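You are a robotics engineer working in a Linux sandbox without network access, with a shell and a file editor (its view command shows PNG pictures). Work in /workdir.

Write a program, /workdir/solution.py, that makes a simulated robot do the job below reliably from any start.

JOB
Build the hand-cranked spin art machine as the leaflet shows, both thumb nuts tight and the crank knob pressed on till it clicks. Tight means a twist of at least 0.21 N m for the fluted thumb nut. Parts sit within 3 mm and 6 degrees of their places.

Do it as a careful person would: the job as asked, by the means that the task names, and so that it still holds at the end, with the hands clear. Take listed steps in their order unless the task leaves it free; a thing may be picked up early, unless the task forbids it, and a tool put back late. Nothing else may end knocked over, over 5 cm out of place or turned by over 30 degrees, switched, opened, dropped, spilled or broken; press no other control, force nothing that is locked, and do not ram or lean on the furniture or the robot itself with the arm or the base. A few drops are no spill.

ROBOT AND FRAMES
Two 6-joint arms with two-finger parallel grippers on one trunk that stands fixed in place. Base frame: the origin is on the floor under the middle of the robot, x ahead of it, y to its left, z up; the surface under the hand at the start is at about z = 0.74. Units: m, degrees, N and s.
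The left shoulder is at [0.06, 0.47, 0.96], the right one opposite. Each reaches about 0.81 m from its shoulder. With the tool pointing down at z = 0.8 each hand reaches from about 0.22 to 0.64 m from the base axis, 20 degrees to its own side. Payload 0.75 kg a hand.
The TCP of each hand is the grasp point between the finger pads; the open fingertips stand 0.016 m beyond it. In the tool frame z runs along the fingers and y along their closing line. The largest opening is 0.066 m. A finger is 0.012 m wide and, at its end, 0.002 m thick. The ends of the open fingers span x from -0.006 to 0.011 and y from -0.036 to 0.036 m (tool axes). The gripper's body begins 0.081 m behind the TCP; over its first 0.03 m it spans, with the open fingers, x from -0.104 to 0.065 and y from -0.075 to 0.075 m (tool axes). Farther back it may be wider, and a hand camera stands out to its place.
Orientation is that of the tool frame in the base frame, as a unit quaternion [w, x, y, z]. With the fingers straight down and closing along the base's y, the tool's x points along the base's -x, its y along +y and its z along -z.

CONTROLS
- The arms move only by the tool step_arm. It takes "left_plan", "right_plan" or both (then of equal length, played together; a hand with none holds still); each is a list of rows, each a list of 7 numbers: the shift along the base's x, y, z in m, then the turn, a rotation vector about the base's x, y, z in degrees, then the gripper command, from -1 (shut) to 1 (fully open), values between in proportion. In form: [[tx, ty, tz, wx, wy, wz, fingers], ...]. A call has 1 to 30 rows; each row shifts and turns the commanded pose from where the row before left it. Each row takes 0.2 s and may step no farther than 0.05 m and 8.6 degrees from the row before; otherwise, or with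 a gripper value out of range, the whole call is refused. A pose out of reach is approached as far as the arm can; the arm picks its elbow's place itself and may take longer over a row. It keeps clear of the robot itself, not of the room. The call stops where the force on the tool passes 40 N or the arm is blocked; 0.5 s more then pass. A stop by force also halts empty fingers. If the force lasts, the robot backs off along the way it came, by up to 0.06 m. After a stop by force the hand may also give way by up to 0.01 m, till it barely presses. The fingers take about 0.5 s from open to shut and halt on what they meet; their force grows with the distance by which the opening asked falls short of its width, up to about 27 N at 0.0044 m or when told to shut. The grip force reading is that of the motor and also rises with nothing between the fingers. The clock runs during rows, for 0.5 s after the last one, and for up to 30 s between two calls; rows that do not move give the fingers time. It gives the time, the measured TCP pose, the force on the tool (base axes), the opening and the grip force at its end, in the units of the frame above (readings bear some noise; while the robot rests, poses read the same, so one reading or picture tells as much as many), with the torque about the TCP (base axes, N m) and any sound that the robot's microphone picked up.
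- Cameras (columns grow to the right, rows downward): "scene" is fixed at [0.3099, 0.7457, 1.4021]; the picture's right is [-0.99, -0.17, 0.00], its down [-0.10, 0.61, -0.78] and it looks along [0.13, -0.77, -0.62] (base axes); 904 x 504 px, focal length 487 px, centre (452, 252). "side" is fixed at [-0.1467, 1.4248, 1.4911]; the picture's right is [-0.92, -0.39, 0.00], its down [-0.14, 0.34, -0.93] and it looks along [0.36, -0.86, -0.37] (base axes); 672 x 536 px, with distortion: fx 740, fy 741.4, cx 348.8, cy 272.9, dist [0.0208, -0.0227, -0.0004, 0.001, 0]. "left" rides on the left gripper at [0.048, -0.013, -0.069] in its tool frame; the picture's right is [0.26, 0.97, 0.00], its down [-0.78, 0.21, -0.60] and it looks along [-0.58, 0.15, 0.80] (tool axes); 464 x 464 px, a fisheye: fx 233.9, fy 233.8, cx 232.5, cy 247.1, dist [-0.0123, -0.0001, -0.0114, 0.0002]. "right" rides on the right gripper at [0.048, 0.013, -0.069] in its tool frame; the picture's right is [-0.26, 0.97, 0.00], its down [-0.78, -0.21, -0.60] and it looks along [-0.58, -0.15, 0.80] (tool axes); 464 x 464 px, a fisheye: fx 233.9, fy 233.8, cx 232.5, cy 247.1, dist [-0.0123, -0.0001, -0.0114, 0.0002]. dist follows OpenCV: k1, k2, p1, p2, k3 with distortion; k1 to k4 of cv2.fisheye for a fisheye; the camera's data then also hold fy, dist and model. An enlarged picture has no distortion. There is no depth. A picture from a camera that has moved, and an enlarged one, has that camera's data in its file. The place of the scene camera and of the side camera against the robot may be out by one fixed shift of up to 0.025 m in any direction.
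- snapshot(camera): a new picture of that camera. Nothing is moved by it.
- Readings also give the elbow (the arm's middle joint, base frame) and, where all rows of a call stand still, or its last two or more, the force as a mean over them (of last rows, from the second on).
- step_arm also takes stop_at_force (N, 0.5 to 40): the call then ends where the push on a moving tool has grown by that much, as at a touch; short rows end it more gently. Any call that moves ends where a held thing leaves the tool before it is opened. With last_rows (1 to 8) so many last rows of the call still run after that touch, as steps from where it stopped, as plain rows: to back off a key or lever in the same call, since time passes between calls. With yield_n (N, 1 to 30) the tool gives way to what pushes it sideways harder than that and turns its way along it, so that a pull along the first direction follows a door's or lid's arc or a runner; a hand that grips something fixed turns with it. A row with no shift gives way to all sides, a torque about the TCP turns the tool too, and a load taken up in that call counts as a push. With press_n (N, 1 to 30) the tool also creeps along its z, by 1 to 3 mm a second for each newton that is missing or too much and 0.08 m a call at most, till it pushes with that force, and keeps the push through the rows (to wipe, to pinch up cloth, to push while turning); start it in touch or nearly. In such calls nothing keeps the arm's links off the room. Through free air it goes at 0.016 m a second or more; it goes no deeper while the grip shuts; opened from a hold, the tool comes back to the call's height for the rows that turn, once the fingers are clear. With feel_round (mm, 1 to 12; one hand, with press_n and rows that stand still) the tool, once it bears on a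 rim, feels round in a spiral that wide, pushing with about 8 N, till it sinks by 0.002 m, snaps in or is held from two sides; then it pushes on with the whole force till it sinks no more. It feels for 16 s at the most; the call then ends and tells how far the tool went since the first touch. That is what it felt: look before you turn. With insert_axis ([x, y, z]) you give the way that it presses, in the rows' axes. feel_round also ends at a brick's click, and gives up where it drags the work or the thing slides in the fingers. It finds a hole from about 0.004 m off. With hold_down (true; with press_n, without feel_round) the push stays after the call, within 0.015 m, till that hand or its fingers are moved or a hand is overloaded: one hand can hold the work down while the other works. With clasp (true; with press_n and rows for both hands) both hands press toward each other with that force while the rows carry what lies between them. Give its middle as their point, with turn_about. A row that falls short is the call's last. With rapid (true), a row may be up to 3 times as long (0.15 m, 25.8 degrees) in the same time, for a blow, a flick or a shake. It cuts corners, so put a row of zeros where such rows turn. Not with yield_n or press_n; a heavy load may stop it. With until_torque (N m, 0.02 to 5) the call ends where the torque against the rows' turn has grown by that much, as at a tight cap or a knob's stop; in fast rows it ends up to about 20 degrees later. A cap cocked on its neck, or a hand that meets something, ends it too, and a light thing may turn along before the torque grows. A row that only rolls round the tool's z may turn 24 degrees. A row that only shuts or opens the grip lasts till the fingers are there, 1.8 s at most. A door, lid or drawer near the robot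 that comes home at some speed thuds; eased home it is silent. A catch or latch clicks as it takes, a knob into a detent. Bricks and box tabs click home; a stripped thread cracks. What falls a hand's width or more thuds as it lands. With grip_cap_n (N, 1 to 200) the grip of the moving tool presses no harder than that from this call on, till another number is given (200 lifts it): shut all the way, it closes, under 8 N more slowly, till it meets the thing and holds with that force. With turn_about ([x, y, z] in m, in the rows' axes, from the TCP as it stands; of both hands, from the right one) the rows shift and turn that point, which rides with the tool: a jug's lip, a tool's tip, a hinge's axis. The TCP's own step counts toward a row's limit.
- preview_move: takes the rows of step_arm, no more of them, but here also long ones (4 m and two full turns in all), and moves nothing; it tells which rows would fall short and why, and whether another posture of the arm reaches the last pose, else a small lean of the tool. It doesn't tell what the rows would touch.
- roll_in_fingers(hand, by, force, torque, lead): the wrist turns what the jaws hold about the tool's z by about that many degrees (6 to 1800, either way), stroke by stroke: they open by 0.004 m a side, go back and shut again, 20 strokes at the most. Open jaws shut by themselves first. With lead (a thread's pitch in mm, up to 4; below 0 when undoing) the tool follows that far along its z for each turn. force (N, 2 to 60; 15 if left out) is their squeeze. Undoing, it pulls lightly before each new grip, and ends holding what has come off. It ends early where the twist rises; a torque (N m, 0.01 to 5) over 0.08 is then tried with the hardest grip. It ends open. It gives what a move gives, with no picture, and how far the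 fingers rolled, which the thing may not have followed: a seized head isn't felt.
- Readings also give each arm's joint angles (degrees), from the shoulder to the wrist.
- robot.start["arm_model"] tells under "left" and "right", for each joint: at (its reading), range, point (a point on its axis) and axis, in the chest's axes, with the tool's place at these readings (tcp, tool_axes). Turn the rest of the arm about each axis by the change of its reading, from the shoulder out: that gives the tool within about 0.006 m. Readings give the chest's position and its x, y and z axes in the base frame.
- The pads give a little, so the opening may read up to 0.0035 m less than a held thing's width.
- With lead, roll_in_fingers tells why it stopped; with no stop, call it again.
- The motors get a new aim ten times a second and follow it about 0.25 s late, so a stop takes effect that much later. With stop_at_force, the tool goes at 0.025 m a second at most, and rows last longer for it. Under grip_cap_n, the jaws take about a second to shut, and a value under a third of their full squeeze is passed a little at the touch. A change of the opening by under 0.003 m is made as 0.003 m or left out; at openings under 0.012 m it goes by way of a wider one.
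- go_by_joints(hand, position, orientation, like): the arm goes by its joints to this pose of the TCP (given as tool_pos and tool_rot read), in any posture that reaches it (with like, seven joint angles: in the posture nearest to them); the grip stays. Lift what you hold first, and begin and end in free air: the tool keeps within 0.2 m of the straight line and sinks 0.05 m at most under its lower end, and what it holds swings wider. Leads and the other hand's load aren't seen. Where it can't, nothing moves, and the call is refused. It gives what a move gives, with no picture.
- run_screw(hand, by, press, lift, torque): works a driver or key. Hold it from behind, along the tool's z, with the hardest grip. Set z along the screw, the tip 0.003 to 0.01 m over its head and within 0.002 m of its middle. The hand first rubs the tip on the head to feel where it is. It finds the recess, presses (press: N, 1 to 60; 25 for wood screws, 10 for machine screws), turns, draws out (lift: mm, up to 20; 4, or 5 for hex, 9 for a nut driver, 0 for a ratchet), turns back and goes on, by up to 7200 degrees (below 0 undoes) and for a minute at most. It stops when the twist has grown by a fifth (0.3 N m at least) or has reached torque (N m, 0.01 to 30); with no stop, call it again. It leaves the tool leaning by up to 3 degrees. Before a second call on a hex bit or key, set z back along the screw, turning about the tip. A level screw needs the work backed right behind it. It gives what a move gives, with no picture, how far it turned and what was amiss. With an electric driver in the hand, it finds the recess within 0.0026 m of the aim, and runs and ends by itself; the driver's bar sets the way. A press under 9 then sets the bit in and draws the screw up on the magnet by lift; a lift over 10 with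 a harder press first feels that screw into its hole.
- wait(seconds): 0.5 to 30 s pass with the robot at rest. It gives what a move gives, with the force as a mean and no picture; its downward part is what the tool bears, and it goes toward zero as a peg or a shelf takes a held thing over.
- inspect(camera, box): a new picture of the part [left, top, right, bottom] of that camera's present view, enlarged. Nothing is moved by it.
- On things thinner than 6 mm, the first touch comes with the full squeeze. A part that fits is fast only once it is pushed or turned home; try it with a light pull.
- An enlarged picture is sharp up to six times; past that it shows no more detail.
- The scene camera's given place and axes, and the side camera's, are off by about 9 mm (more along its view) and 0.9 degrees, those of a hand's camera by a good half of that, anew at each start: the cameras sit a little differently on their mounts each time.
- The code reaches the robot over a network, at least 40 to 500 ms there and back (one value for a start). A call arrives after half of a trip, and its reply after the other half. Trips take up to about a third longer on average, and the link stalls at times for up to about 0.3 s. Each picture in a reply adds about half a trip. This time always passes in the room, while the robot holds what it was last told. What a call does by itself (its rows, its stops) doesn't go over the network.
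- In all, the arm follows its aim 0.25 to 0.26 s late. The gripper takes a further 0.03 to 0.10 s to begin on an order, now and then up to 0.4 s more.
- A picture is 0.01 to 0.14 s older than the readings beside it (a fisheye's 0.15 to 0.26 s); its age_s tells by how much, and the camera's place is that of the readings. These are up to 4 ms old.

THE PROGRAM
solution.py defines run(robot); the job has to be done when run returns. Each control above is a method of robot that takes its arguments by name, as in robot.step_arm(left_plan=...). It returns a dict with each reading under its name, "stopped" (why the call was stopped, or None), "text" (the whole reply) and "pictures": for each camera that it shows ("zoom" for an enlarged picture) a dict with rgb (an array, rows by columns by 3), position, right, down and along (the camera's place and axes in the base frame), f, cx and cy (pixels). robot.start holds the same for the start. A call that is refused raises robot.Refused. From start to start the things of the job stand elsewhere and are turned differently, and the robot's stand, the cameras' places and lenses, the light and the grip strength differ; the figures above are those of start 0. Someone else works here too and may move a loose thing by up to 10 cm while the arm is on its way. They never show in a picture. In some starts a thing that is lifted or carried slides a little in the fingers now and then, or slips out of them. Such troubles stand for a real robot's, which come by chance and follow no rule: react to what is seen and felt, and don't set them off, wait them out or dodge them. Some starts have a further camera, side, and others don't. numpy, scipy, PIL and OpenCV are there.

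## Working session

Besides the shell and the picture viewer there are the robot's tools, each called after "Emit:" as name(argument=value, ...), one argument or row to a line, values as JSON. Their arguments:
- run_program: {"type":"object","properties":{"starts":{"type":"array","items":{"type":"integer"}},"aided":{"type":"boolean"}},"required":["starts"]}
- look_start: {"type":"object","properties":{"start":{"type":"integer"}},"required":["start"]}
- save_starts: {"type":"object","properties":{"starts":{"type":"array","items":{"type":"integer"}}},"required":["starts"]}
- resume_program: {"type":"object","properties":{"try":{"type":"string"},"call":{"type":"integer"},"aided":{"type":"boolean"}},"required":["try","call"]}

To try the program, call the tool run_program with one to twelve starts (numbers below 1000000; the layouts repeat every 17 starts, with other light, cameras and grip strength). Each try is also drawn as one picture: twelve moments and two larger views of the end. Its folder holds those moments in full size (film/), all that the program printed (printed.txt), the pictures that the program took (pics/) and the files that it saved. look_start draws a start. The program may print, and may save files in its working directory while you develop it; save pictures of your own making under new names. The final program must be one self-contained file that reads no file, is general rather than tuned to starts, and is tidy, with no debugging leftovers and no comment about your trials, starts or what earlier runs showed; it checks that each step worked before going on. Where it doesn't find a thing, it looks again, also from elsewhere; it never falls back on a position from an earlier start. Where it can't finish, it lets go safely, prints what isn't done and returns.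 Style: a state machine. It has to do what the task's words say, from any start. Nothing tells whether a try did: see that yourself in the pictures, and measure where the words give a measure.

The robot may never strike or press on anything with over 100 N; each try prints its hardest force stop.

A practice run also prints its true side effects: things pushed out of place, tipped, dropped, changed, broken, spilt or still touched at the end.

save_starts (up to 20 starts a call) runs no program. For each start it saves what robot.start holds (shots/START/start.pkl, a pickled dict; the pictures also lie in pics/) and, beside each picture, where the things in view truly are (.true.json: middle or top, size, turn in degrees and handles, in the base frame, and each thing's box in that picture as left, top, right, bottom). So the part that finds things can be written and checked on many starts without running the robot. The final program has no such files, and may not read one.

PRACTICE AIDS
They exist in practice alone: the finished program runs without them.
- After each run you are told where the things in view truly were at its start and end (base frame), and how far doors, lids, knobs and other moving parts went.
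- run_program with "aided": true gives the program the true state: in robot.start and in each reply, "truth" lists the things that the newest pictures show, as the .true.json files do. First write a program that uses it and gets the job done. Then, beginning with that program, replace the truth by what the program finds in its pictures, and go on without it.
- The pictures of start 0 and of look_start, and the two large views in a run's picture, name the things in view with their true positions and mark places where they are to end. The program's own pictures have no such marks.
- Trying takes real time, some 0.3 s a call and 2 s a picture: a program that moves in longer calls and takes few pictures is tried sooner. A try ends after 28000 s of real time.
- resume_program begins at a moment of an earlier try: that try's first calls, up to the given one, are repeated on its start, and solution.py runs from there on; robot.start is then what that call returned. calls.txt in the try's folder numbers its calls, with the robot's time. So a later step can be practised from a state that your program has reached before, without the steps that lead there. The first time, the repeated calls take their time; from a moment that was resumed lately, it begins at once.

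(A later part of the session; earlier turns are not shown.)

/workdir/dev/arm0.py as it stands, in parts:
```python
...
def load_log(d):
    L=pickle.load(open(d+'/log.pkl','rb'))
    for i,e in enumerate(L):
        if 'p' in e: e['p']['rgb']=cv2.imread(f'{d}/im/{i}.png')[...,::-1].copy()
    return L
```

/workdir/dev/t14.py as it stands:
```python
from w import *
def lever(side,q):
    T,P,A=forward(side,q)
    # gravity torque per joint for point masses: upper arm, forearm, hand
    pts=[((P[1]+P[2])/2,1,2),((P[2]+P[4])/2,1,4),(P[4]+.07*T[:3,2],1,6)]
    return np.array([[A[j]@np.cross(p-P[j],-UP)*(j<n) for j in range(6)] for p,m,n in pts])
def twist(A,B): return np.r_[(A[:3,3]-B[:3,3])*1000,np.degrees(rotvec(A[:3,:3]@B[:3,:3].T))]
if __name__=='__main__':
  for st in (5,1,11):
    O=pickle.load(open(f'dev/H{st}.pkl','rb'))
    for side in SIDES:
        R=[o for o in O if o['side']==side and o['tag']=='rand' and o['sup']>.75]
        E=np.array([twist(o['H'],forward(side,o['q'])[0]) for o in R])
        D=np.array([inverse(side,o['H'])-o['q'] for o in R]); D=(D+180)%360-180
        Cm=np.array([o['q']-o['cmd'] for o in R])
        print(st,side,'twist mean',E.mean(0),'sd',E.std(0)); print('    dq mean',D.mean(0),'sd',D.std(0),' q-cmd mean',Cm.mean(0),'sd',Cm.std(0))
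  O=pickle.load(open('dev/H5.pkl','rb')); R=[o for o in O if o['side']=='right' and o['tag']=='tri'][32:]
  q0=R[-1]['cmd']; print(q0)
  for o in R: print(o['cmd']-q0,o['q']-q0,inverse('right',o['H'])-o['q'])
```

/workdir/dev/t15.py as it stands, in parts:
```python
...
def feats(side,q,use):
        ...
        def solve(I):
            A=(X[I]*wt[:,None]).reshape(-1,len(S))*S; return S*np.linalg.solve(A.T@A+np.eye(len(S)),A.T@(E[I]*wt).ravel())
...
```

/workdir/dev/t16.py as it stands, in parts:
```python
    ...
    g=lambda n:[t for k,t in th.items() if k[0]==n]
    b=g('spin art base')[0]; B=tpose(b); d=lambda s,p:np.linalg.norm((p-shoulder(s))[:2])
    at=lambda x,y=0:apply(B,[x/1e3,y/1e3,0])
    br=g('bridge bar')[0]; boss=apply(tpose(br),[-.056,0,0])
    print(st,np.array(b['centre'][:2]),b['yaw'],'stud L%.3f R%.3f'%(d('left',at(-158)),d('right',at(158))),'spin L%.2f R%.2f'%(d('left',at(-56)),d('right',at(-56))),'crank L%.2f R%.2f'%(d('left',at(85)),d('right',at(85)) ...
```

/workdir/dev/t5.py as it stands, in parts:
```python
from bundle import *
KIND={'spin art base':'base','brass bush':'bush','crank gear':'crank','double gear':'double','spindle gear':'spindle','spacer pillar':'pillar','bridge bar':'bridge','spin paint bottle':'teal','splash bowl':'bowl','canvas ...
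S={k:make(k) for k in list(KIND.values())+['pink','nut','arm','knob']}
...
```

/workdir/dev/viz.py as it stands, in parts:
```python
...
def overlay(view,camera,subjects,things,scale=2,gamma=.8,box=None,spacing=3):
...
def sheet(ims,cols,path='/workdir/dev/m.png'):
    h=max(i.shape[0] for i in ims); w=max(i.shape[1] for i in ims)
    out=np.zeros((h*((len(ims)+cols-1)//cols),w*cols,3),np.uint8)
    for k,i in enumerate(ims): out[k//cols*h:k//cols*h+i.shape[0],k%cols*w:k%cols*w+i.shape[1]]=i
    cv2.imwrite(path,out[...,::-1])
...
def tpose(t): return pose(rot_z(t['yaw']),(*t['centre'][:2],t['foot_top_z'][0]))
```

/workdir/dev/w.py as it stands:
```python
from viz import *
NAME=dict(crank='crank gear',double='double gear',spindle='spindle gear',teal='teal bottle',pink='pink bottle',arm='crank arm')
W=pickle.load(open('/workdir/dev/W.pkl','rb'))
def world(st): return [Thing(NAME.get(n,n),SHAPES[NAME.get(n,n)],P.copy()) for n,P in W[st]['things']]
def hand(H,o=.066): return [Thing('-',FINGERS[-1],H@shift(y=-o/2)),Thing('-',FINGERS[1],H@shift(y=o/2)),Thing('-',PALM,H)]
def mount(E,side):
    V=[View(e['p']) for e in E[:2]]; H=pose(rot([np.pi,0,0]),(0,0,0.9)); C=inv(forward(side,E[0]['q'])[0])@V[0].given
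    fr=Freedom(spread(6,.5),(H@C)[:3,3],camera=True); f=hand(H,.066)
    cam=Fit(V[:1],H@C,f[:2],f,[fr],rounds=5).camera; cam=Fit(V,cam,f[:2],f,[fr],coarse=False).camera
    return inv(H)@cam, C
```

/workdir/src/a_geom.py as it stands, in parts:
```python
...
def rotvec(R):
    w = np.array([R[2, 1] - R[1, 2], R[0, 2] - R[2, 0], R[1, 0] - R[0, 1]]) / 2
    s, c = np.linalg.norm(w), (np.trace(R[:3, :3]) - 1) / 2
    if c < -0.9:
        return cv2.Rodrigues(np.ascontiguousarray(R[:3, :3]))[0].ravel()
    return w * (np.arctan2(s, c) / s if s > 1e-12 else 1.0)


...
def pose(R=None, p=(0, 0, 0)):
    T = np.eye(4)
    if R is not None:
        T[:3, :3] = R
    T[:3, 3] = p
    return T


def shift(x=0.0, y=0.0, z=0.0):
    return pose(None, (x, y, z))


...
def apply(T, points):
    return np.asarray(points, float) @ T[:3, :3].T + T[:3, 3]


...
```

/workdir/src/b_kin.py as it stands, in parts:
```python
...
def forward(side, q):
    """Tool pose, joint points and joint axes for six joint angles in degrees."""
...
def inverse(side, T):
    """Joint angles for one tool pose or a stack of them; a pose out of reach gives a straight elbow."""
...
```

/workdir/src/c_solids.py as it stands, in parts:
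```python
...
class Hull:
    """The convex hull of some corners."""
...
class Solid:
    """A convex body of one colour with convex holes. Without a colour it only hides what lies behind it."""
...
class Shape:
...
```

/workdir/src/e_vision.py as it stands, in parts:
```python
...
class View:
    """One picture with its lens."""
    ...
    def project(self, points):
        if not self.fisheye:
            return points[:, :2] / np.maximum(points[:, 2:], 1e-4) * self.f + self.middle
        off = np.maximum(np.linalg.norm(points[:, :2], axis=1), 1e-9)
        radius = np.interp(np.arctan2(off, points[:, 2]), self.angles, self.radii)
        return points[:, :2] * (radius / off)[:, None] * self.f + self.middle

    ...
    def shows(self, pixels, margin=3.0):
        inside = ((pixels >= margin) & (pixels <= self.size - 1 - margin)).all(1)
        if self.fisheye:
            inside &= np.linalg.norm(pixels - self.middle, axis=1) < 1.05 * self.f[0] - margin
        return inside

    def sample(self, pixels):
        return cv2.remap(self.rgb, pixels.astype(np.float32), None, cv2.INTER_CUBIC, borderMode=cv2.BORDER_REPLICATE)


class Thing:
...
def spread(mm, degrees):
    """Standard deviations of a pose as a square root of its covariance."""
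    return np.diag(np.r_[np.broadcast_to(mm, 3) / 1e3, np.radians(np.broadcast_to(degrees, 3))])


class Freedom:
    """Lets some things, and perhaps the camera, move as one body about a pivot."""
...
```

View /workdir/dev/m.png

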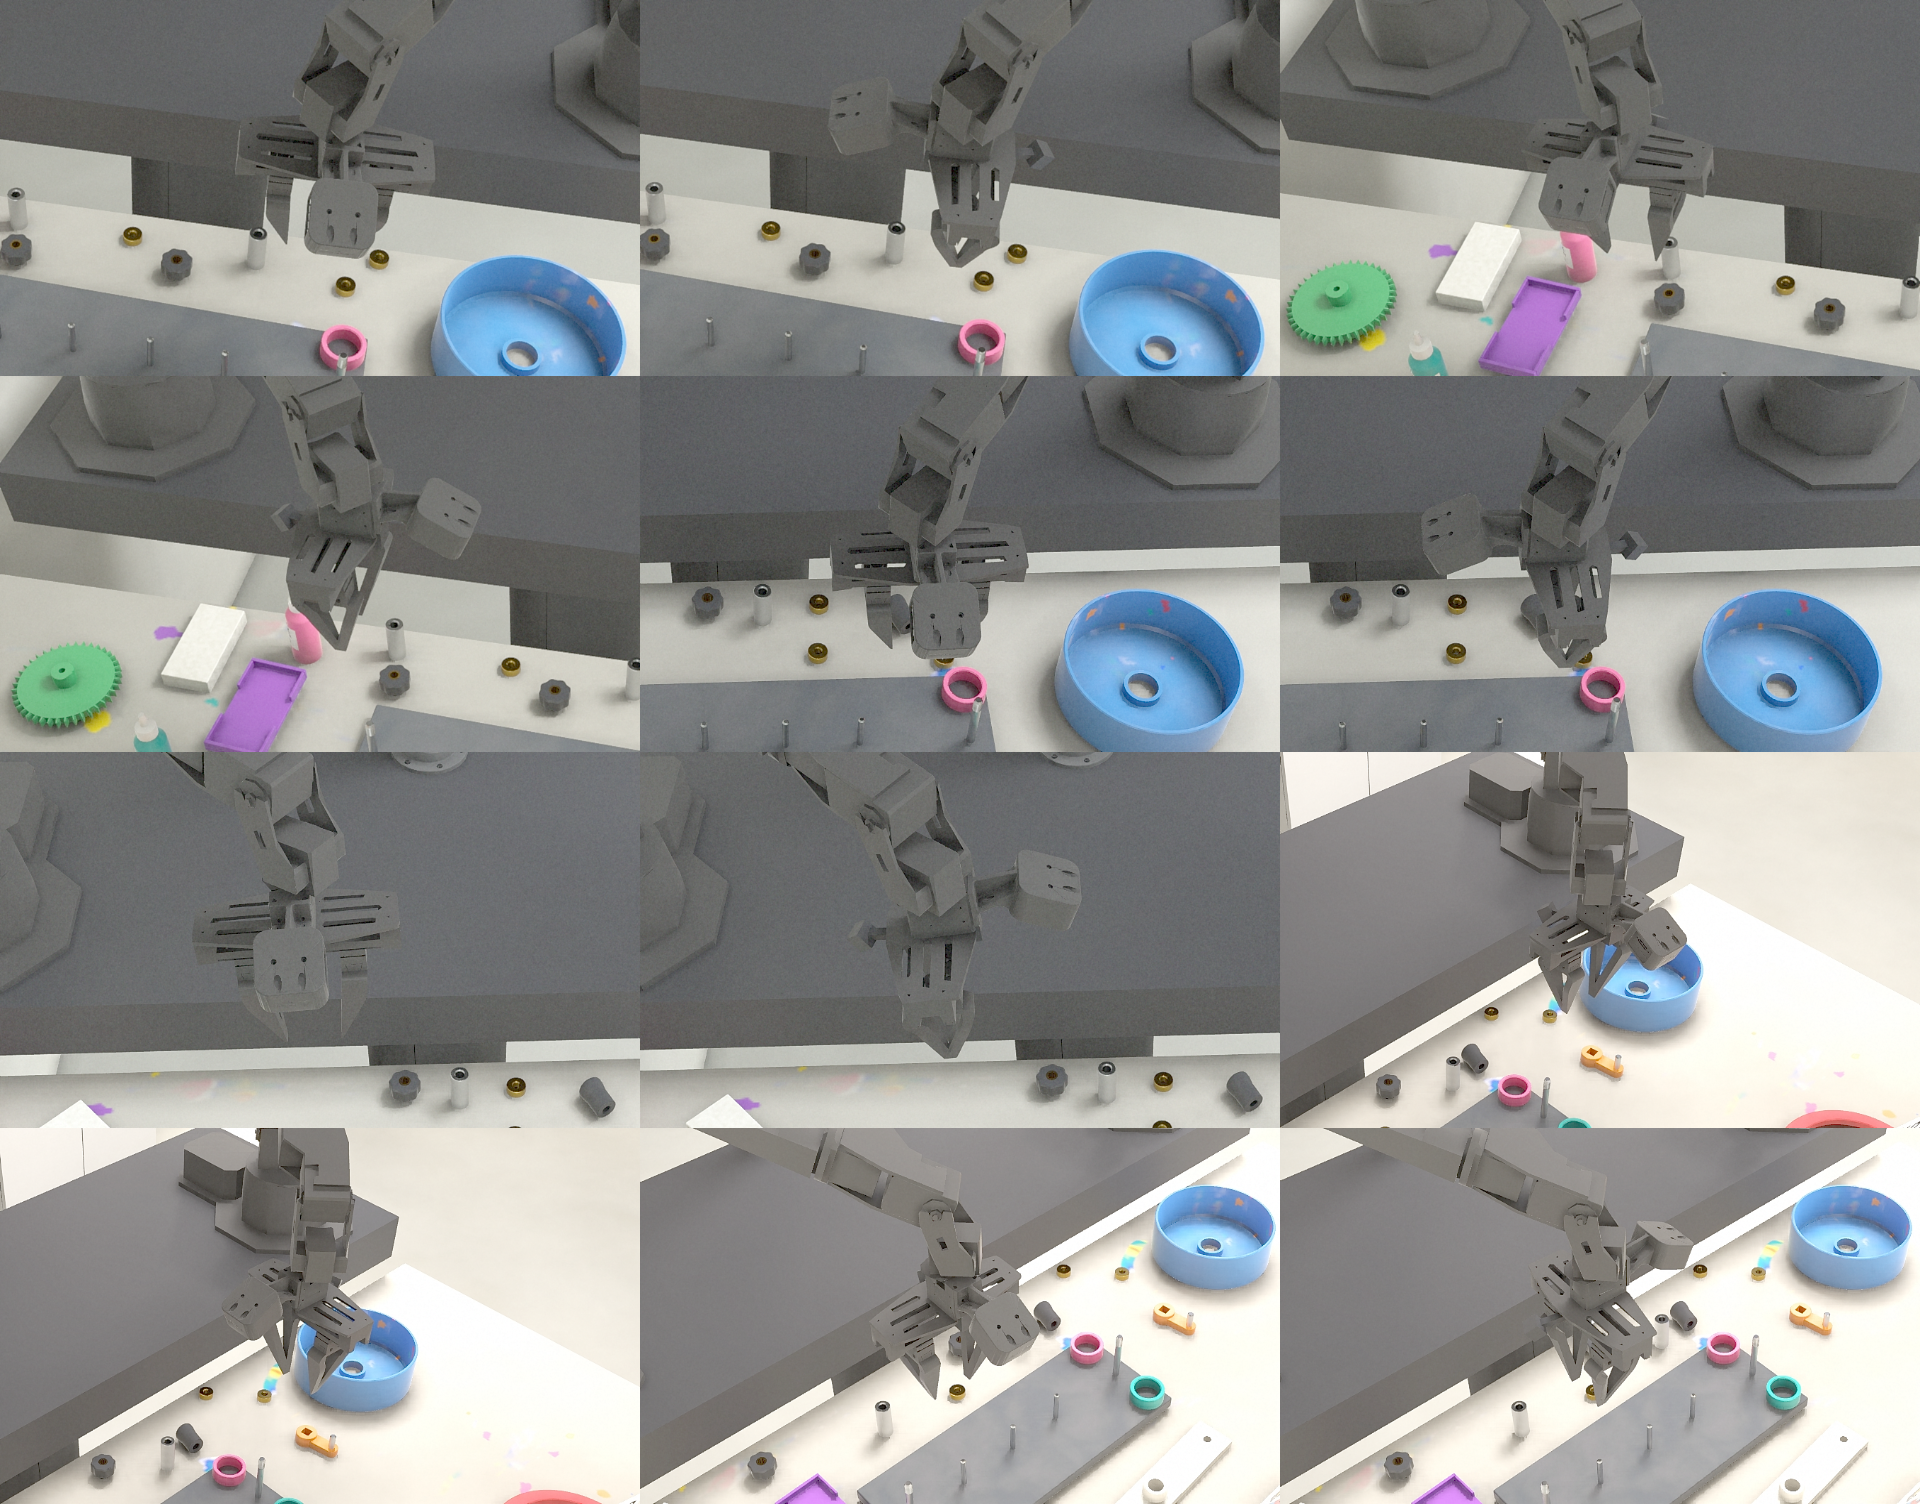

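```bash
cd /workdir; cat > dev/t18.py <<'E'
from t14 import *
exec(open('dev/t15.py').read().split("for use in")[0])
def prism(xz,y): return Hull([(x,s*y,z) for x,z in xz for s in(-1,1)])
HB=[prism([(-27,-70),(-27,-125),(30,-125),(30,-70)],76),prism([(-103,-93),(-62,-111),(-76,-143),(-118,-124)],24),prism([(-27,-105),(-65,-112),(-76,-143),(-27,-135)],14),
    prism([(27,-62),(52,-58),(68,-72),(55,-92),(27,-92)],26),prism([(-27,-125),(30,-125),(30,-225),(-27,-225)],32)]
def draw(im,v,cam,T,h,col,s=1):
    for i,j in h.edges:
        p=v.project(apply(inv(cam)@T,np.linspace(h.corners[i],h.corners[j],8)))*s; cv2.polylines(im,[p.astype(np.int32)],False,col,1,cv2.LINE_AA)
if __name__=='__main__':
  ims=[]
  for st in (1,11,5):
    L=load_log(f'runs/008_start{st}'); O=pickle.load(open(f'dev/H{st}.pkl','rb')); use=['off','world','sag','tool']
    for e in L:
        if e['kind']=='scene' and e['tag']=='hand':
            side=e['side']; R=[o for o in O if o['side']==side and o['tag']=='rand' and o['sup']>.8]
            E=np.array([twist(o['H'],forward(side,o['q'])[0]) for o in R]); wt=np.array([1,1,1,5,5,5.])*2
            X=[feats(side,o['q'],use) for o in R]; S=X[0][1]; X=np.array([x[0] for x in X]); A=(X*wt[:,None]).reshape(-1,len(S))*S; x=S*np.linalg.solve(A.T@A+np.eye(len(S)),A.T@(E*wt).ravel())
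            d=feats(side,e['q'],use)[0]@x; T=forward(side,e['q'])[0]; T=pose(rot(np.radians(d[3:]))@T[:3,:3],T[:3,3]+d[:3]/1e3)
            v=View(e['p']); im=(255*(v.rgb/255)**.5).astype(np.uint8)
            for h in HB: draw(im,v,W[st]['scene'],T,h,(255,0,0))
            for t in hand(T,.043)[:2]:
                for s in t.shape.solids: draw(im,v,W[st]['scene'],t.pose,s.body,(0,255,0))
            u=v.project(apply(inv(W[st]['scene'])@T,[[-.02,0,-.08]]))[0].astype(int); im=cv2.getRectSubPix(im,(400,400),(float(u[0]),float(u[1]))); ims.append(cv2.resize(im,None,fx=1.2,fy=1.2))
  sheet(ims,4)
E
python dev/t18.py
```

```text
(no output)
```

View /workdir/dev/m.png

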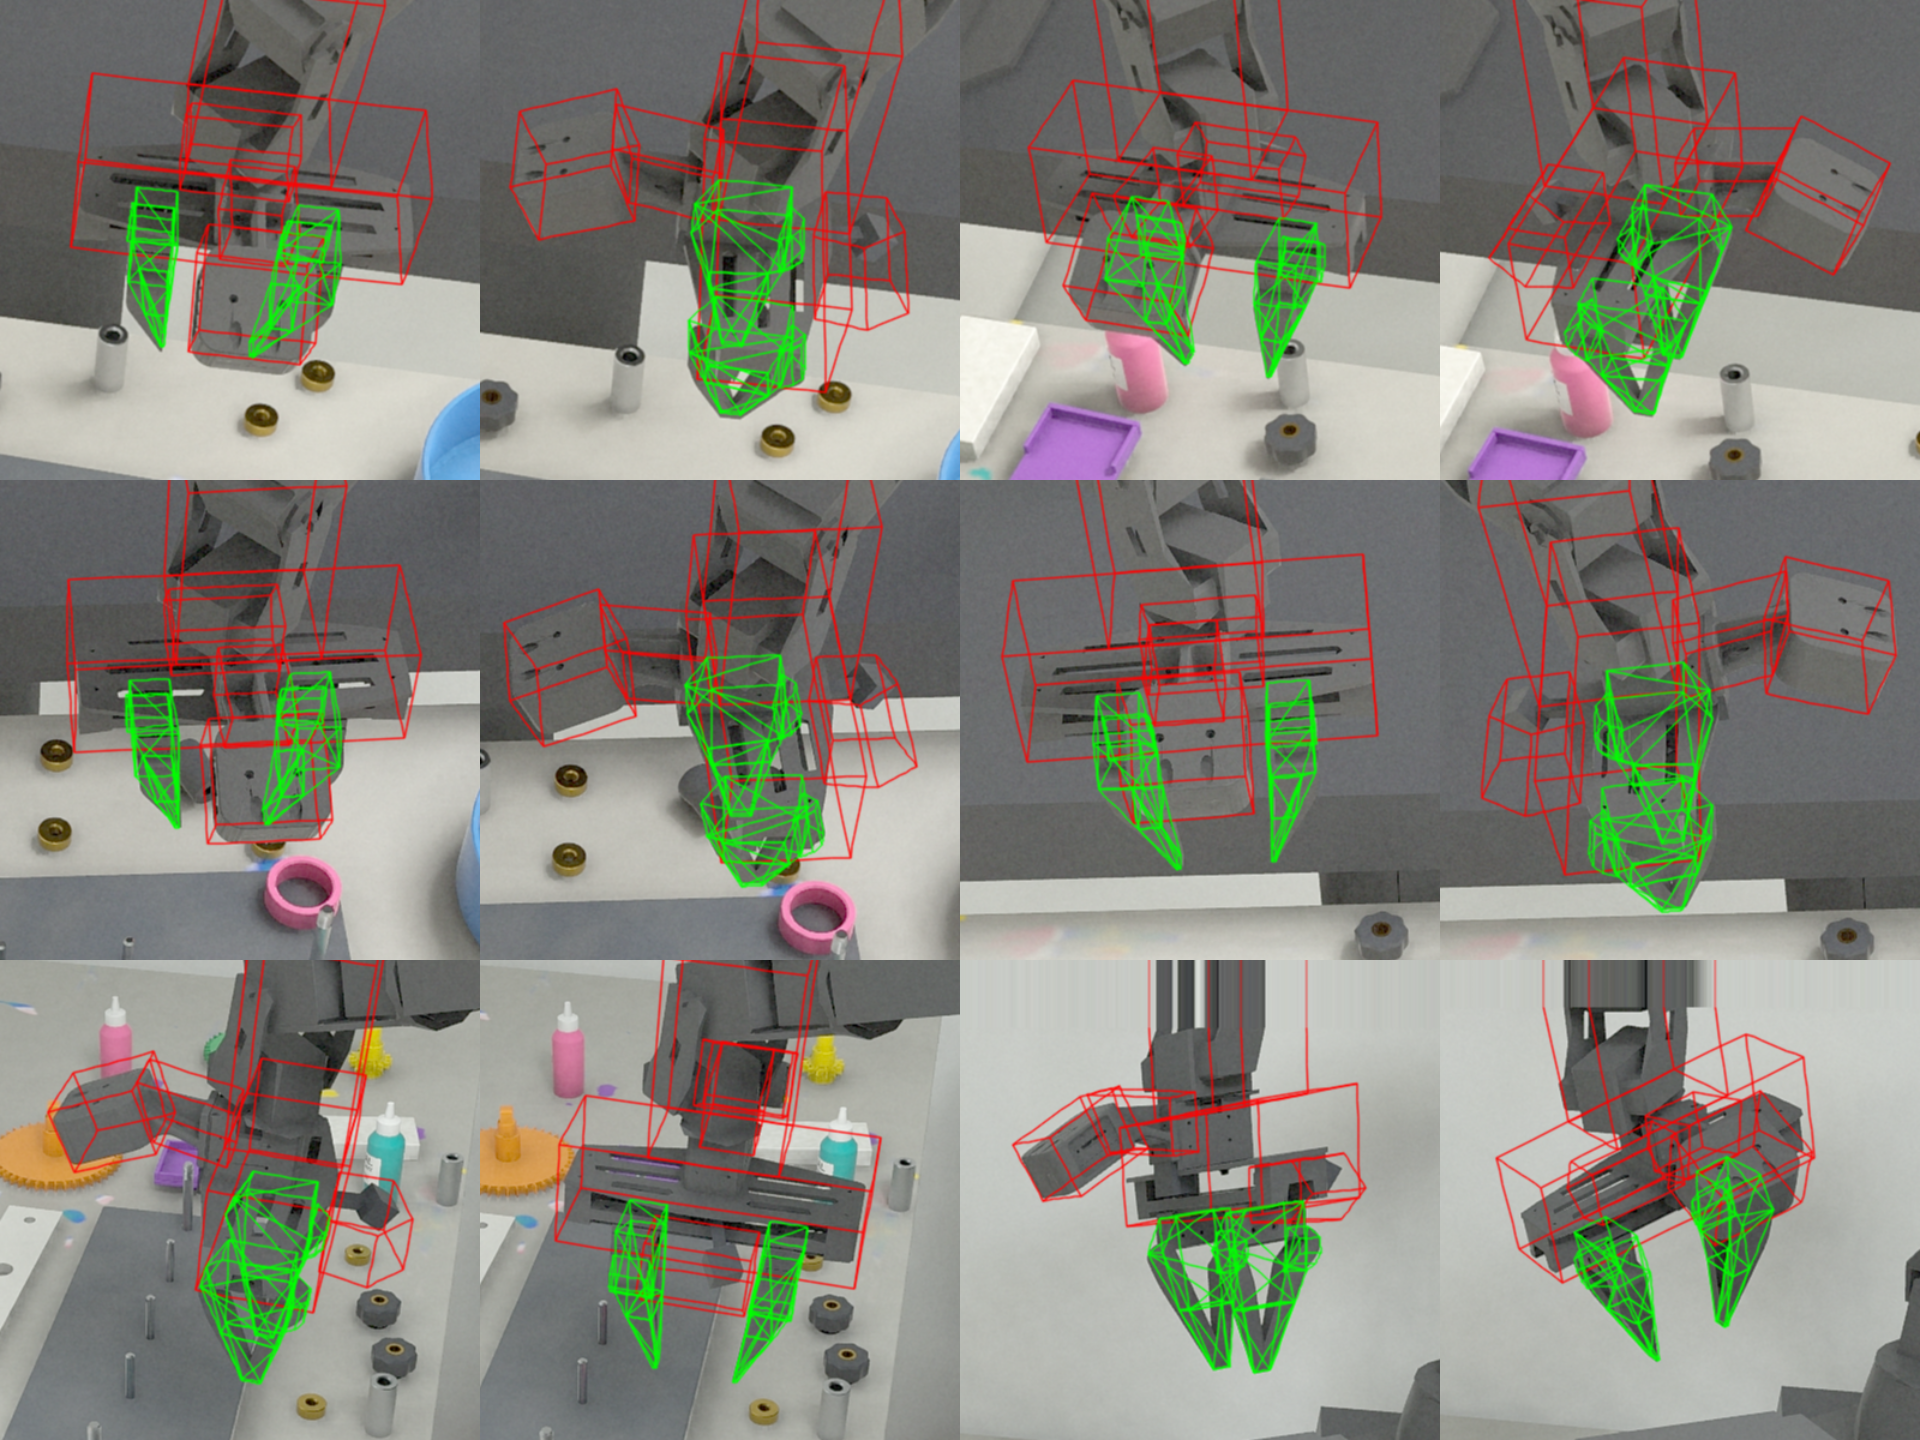

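```bash
cd /workdir; cat > dev/t19.py <<'E'
from w import *
import json,glob
KIND={'spin art base':'base','crank gear':'crank gear','bridge bar':'bridge','splash bowl':'bowl','canvas cradle':'cradle','guard ring':'ring'}
ims=[];CAM={}
for st in range(17):
    S=pickle.load(open(f'shots/{st}/start.pkl','rb')); v=View(S['pictures']['scene'])
    tr=json.load(open(f'shots/{st}/pics/000_scene.true.json'))['things']
    T=[Thing(KIND[t['name']],SHAPES[KIND[t['name']]],tpose(t)) for t in tr if t['name'] in KIND]
    cam=Fit([v],v.given,T,T,[Freedom(spread(9,.8),v.given[:3,3],camera=True)],rounds=5).camera
    B=[t for t in T if t.name=='base'][0].pose; CAM[st]=(cam,B)
    u,w=np.meshgrid(np.arange(-900,900,3.),np.arange(600,-330,-3.)); P=apply(inv(cam)@B,np.c_[u.ravel(),w.ravel(),0*u.ravel()]/1e3)
    px=v.project(P); im=v.sample(px.reshape(*u.shape,2))*v.shows(px,0).reshape(u.shape)[...,None]; im=np.clip(im,0,255).astype(np.uint8)
    for x in range(-900,900,100): im[::4,(x+900)//3]=(255,0,0)
    for y in range(-300,600,100): im[(600-y)//3,::4]=(255,0,0)
    cv2.putText(im,str(st),(5,25),0,1,(0,255,0),2); ims.append(im)
pickle.dump(CAM,open('dev/CAM.pkl','wb'))
sheet(ims,3)
E
python dev/t19.py
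```

```text
(no output)
```

View /workdir/dev/m.png

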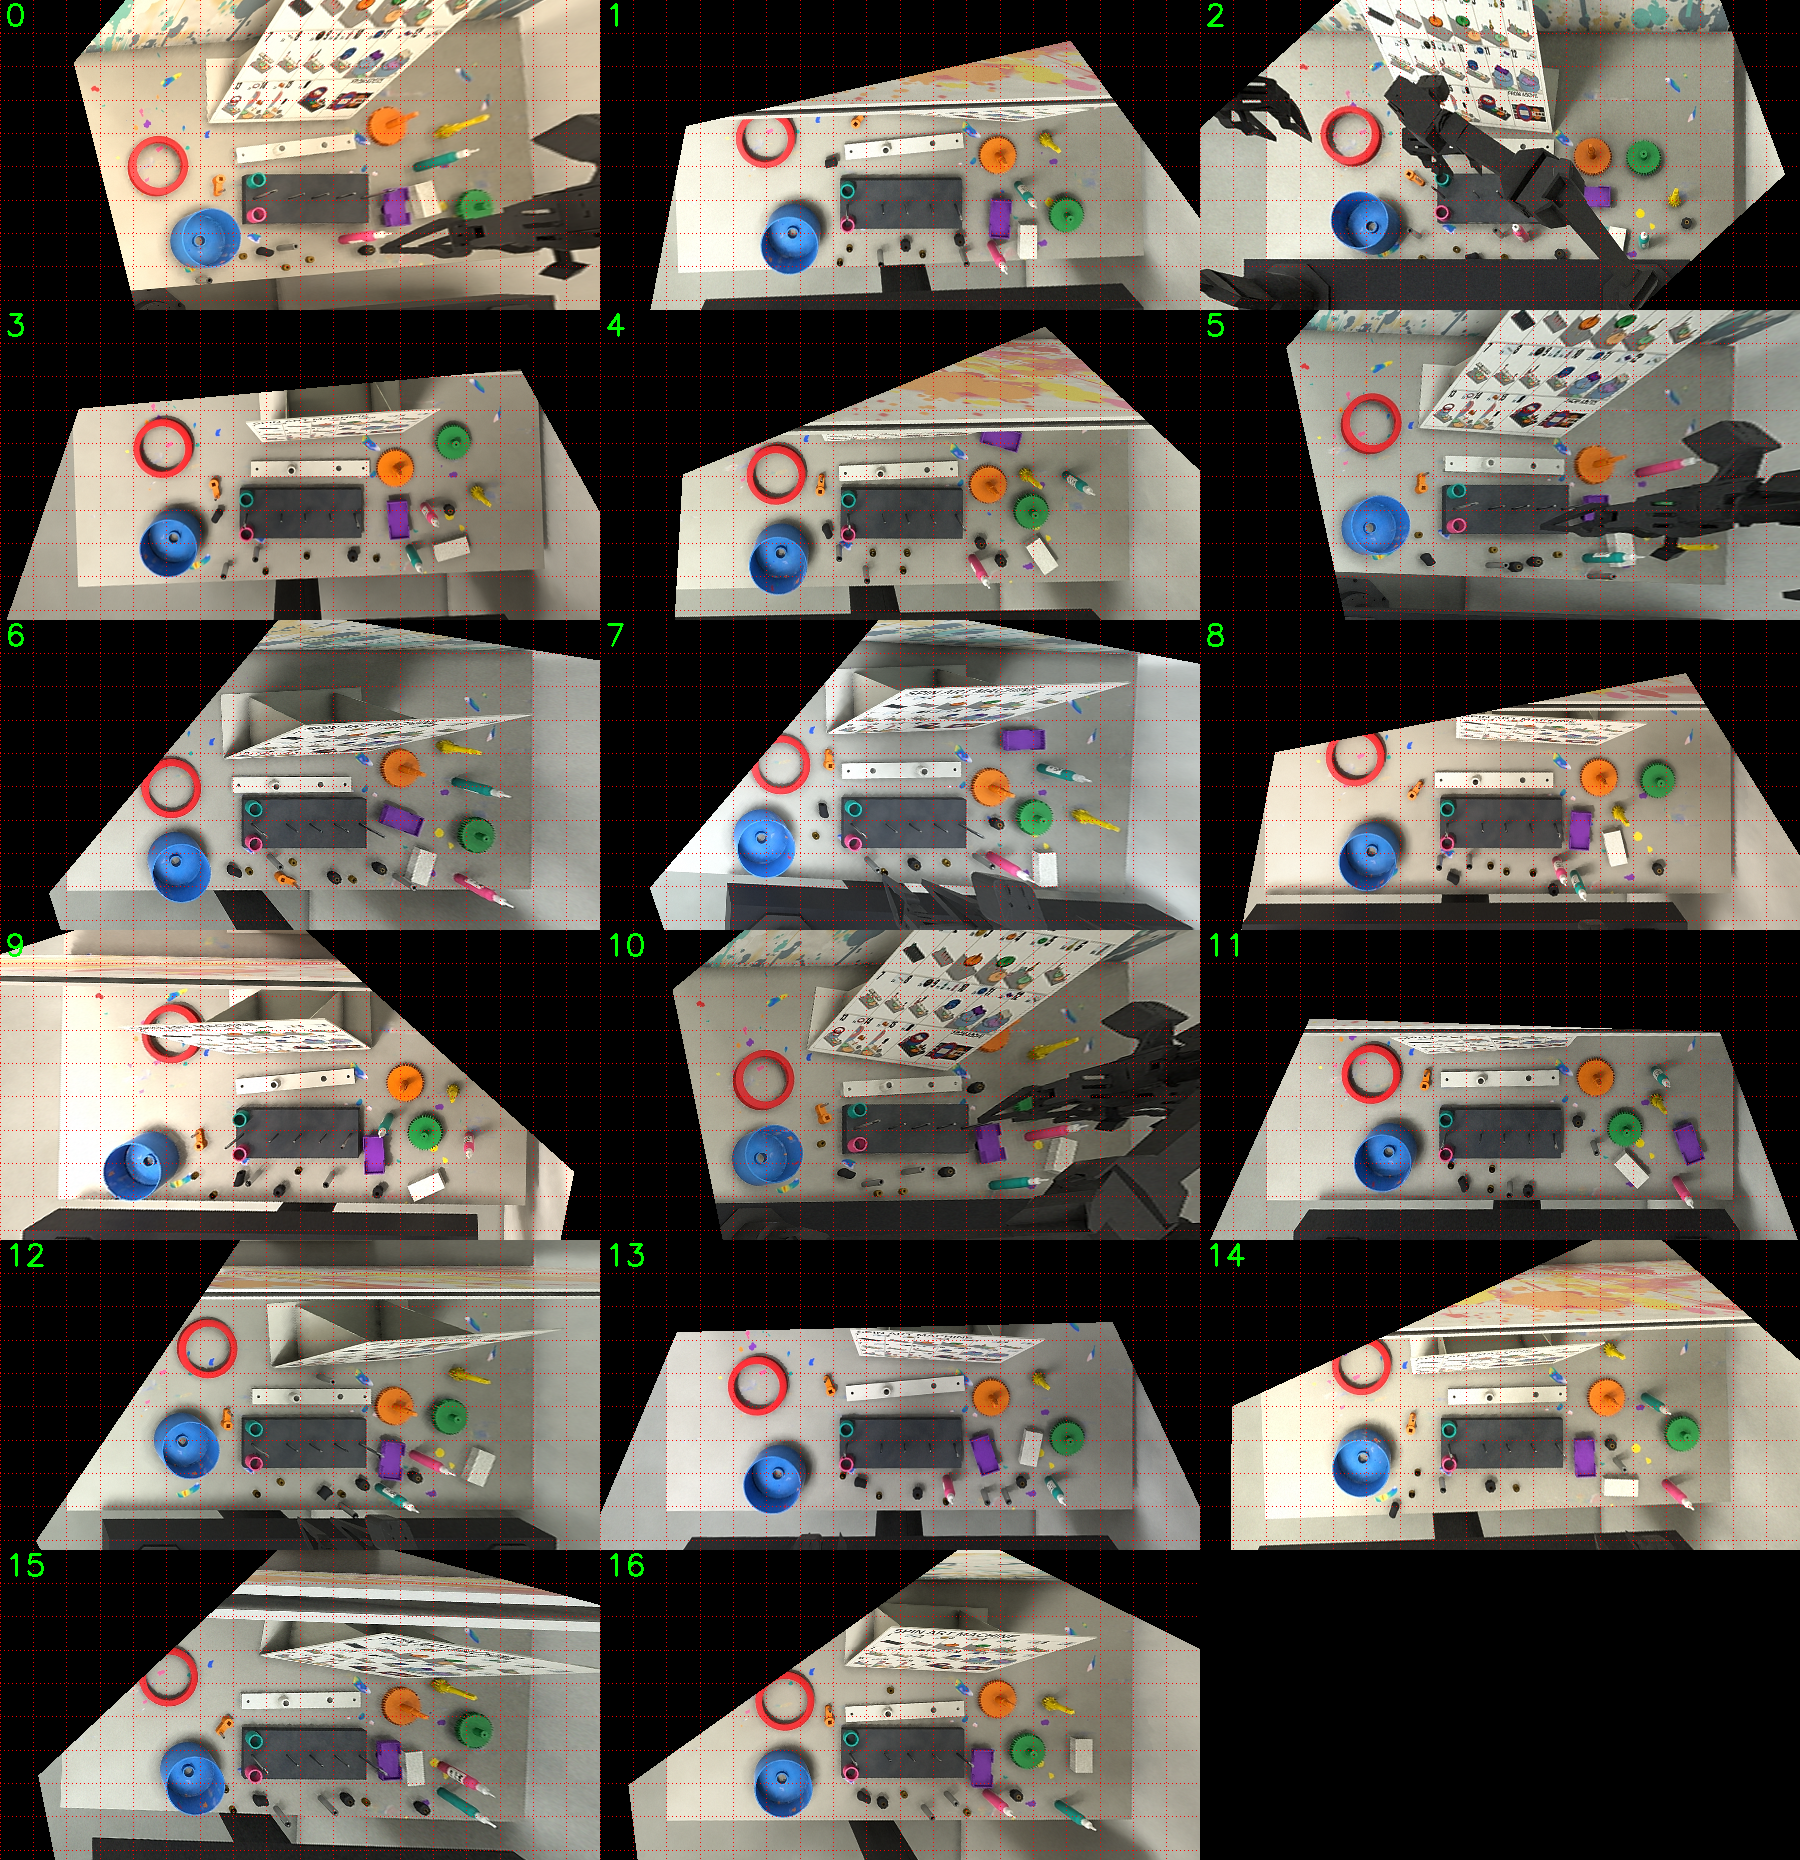

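```bash
cd /workdir
cat > dev/t20.py <<'E'
from t14 import *
for st in (5,1,11):
    L=pickle.load(open(f'runs/009_start{st}/log.pkl','rb'))
    for side in SIDES:
        rows=[];prev=None
        for i,e in enumerate(L):
            if e.get('side')!=side: continue
            if e['kind']=='wait':
                c=inverse(side,e['cmd']); m=[x for x in L[:i] if x['kind']=='move' and x['side']==side][-1]
                if prev is not None:
                    g=lever(side,e['q']); rows.append((e['q']-c,np.sign(c-prev),9.81*(.6*g[0]+.6*g[1]+.9*g[2]),np.abs(c-prev),e['q']-m['q']))
                prev=c
            if e['kind']=='move' and e['tag']=='tri': prev=None
        E,D,G,A,C=map(np.array,zip(*rows)); out=[]
        for j in range(6):
            k=A[:,j]>2.5; X=np.c_[np.ones(len(E)),D[:,j],G[:,j]*(j in(1,2,3,4))][k]; x=np.linalg.lstsq(X,E[k,j],rcond=None)[0]; out.append(f'[{x[0]:5.2f} {x[1]:5.2f} {x[2]:5.2f}]±{(E[k,j]-X@x).std():.2f}')
        print(st,side[0],' '.join(out),'creep',np.abs(C).mean(0))
print(G.mean(0),G.std(0))
r=L[0]['r']; print(r['text'][:600]); print([e for e in L if e['kind']=='move'][3]['r']['text'])
E
python dev/t20.py
cat > dev/t21.py <<'E'
from w import *
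CAM=pickle.load(open('dev/CAM.pkl','rb')); ims=[]
for st in (0,5,10,7,9,16):
    v=View(pickle.load(open(f'shots/{st}/start.pkl','rb'))['pictures']['scene']); cam,B=CAM[st]; best=None
    for lean in (10,15,20,25,30,35):
        c,s=np.cos(np.radians(lean)),np.sin(np.radians(lean))
        sh=Shape([Solid('white',Hull([(x,h*s+t*c,h*c-t*s+4) for x in(-210,210) for h in(0,297) for t in(0,3)]))])
        for dx in (-50,0):
            t=Thing('l',sh,B@shift(dx/1e3,.23)); f=Fit([v],cam,[t],[t],[Freedom(spread([20,20,1],[1,0,4]),t.pose[:3,3],[t])],rounds=5)
            if best is None or f.support[t][0]>best[0]: best=(f.support[t][0],lean,t)
    D=inv(B)@best[2].pose; print(st,best[:2],D[:3,3]*1000,np.degrees(rotvec(D))); ims.append(overlay(v,cam,[best[2]],[best[2]],scale=1))
sheet(ims,2)
E
python dev/t21.py
```

```text
5 l [-0.13  0.01  0.00]±0.30 [-1.19 -1.00  0.24]±0.35 [-1.16 -0.68  0.38]±0.51 [ 0.22 -0.06 -1.93]±0.79 [ 0.39 -0.42 -1.58]±0.62 [-0.44  0.01  0.00]±0.63 creep [0.02 0.1  0.2  0.09 0.11 0.13]
5 r [-0.31  0.10  0.00]±0.28 [-1.04 -0.91  0.21]±0.42 [ 2.43 -0.62 -0.66]±0.77 [ 0.48 -0.24 -2.38]±0.63 [ 0.59 -0.52  1.82]±0.84 [-0.43 -0.26  0.00]±0.52 creep [0.02 0.12 0.26 0.1  0.13 0.08]
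1 l [-0.07  0.03  0.00]±0.30 [-1.79 -0.70  0.30]±0.50 [ 2.29 -0.17 -0.53]±0.85 [ 0.38 -0.46 -6.81]±0.58 [ 0.20 -0.38 -1.95]±0.96 [-0.30  0.05  0.00]±0.55 creep [0.01 0.12 0.19 0.05 0.12 0.11]
1 r [-0.19  0.07  0.00]±0.39 [-2.72 -0.76  0.39]±0.47 [ 7.52 -0.48 -2.12]±0.91 [ 0.77 -0.11 -3.75]±0.79 [ 0.50 -0.24 -1.53]±0.85 [-0.59 -0.13  0.00]±0.70 creep [0.02 0.1  0.2  0.13 0.12 0.07]
11 l [-0.11  0.16  0.00]±0.26 [-1.84 -0.70  0.32]±0.30 [ 2.20 -0.30 -0.56]±0.44 [ 0.16 -0.04 -2.17]±0.59 [ 0.36 -0.09  1.10]±0.57 [-0.19  0.13  0.00]±0.41 creep [0.02 0.09 0.15 0.09 0.1  0.08]
11 r [-0.26  0.06  0.00]±0.34 [-1.62 -0.98  0.27]±0.46 [-2.10 -0.59  0.68]±0.78 [ 0.51 -0.22 -2.96]±0.58 [ 0.51 -0.48 -1.24]±0.96 [-0.46  0.00  0.00]±0.61 creep [0.03 0.12 0.24 0.12 0.18 0.11]
[ 0.    6.84  3.37 -0.01  0.02 -0.  ] [0.   1.13 0.16 0.08 0.1  0.  ]
t: 0.0
left_tool_pos: [0.3501, 0.2273, 1.0679]
left_tool_rot: [-0.006, 0.002, 1.0, 0.002]
left_force: [0.0, 0.3, -0.4]
left_moment: [0.0, -0.05, -0.03]
left_opening: 0.066
left_grip_force: 0.1
left_joint angles: [39.8, 4.1, 0.0, 83.5, 0.2, 93.1, 39.6]
left_elbow: [0.122, 0.418, 1.2551]
right_tool_pos: [0.3387, -0.0963, 1.0385]
right_tool_rot: [-0.005, -0.002, 1.0, -0.006]
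right_force: [-0.3, -0.5, 0.0]
right_moment: [0.05, 0.0, -0.01]
right_opening: 0.066
right_grip_force: 0.0
right_joint angles: [53.3, 22.6, 0.0, 62.7, 0.0, 95.6, 53.0]
right_elbow: [0.162, -0.3331, 1.214]
chest position: [-0.
t: 18.3
left_tool_pos: [0.3636, 0.2638, 0.9181]
left_tool_rot: [-0.087, 0.255, 0.963, 0.02]
left_force: [-9.2, 6.4, -2.0]
left_moment: [-0.08, -0.33, 0.02]
left_opening: 0.066
left_grip_force: 0.0
left_joint angles: [33.6, 13.7, 0.0, 100.4, 1.0, 76.2, 3.6]
left_elbow: [0.1669, 0.399, 1.2372]
right_tool_pos: [0.327, -0.5998, 1.0341]
right_tool_rot: [0.001, 0.174, 0.985, 0.007]
right_force: [5.7, -2.3, 1.3]
right_moment: [0.06, 0.23, -0.01]
right_opening: 0.066
right_grip_force: 0.1
right_joint angles: [-26.5, -11.4, 0.0, 107.5, 0.8, 84.0, -6.7]
right_elbow: [0.059, -0.47, 1.2659]
left joints allow a turn about the tool's z of: [170.0, -170.0]
chest position: [-0.0002, 0.0, 0.9598]
chest axes: [[1.0, 0.0, 0.0], [0.0, 1.0, 0.0], [0.0, 0.0, 1.0]]
0 (np.float64(0.9240066471495038), 25) [-50.47 248.41   0.07] [ 0.01 -0.12  1.25]
5 (np.float64(0.9977806111110857), 30) [ -0.   235.7    0.02] [ 0.01  0.3  -3.38]
10 (np.float64(1.0), 30) [-52.67 212.07  -0.06] [-0.02  0.66 -7.55]
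7 (np.float64(0.8728410791436058), 30) [-15.09 267.8   -0.03] [0.01 0.13 1.86]
9 (np.float64(0.8261671275890917), 35) [  0.58 214.12   0.01] [0.   0.04 2.08]
16 (np.float64(0.8796000865232199), 25) [ 35.67 269.57   0.02] [ 0.    0.37 -2.91]
```

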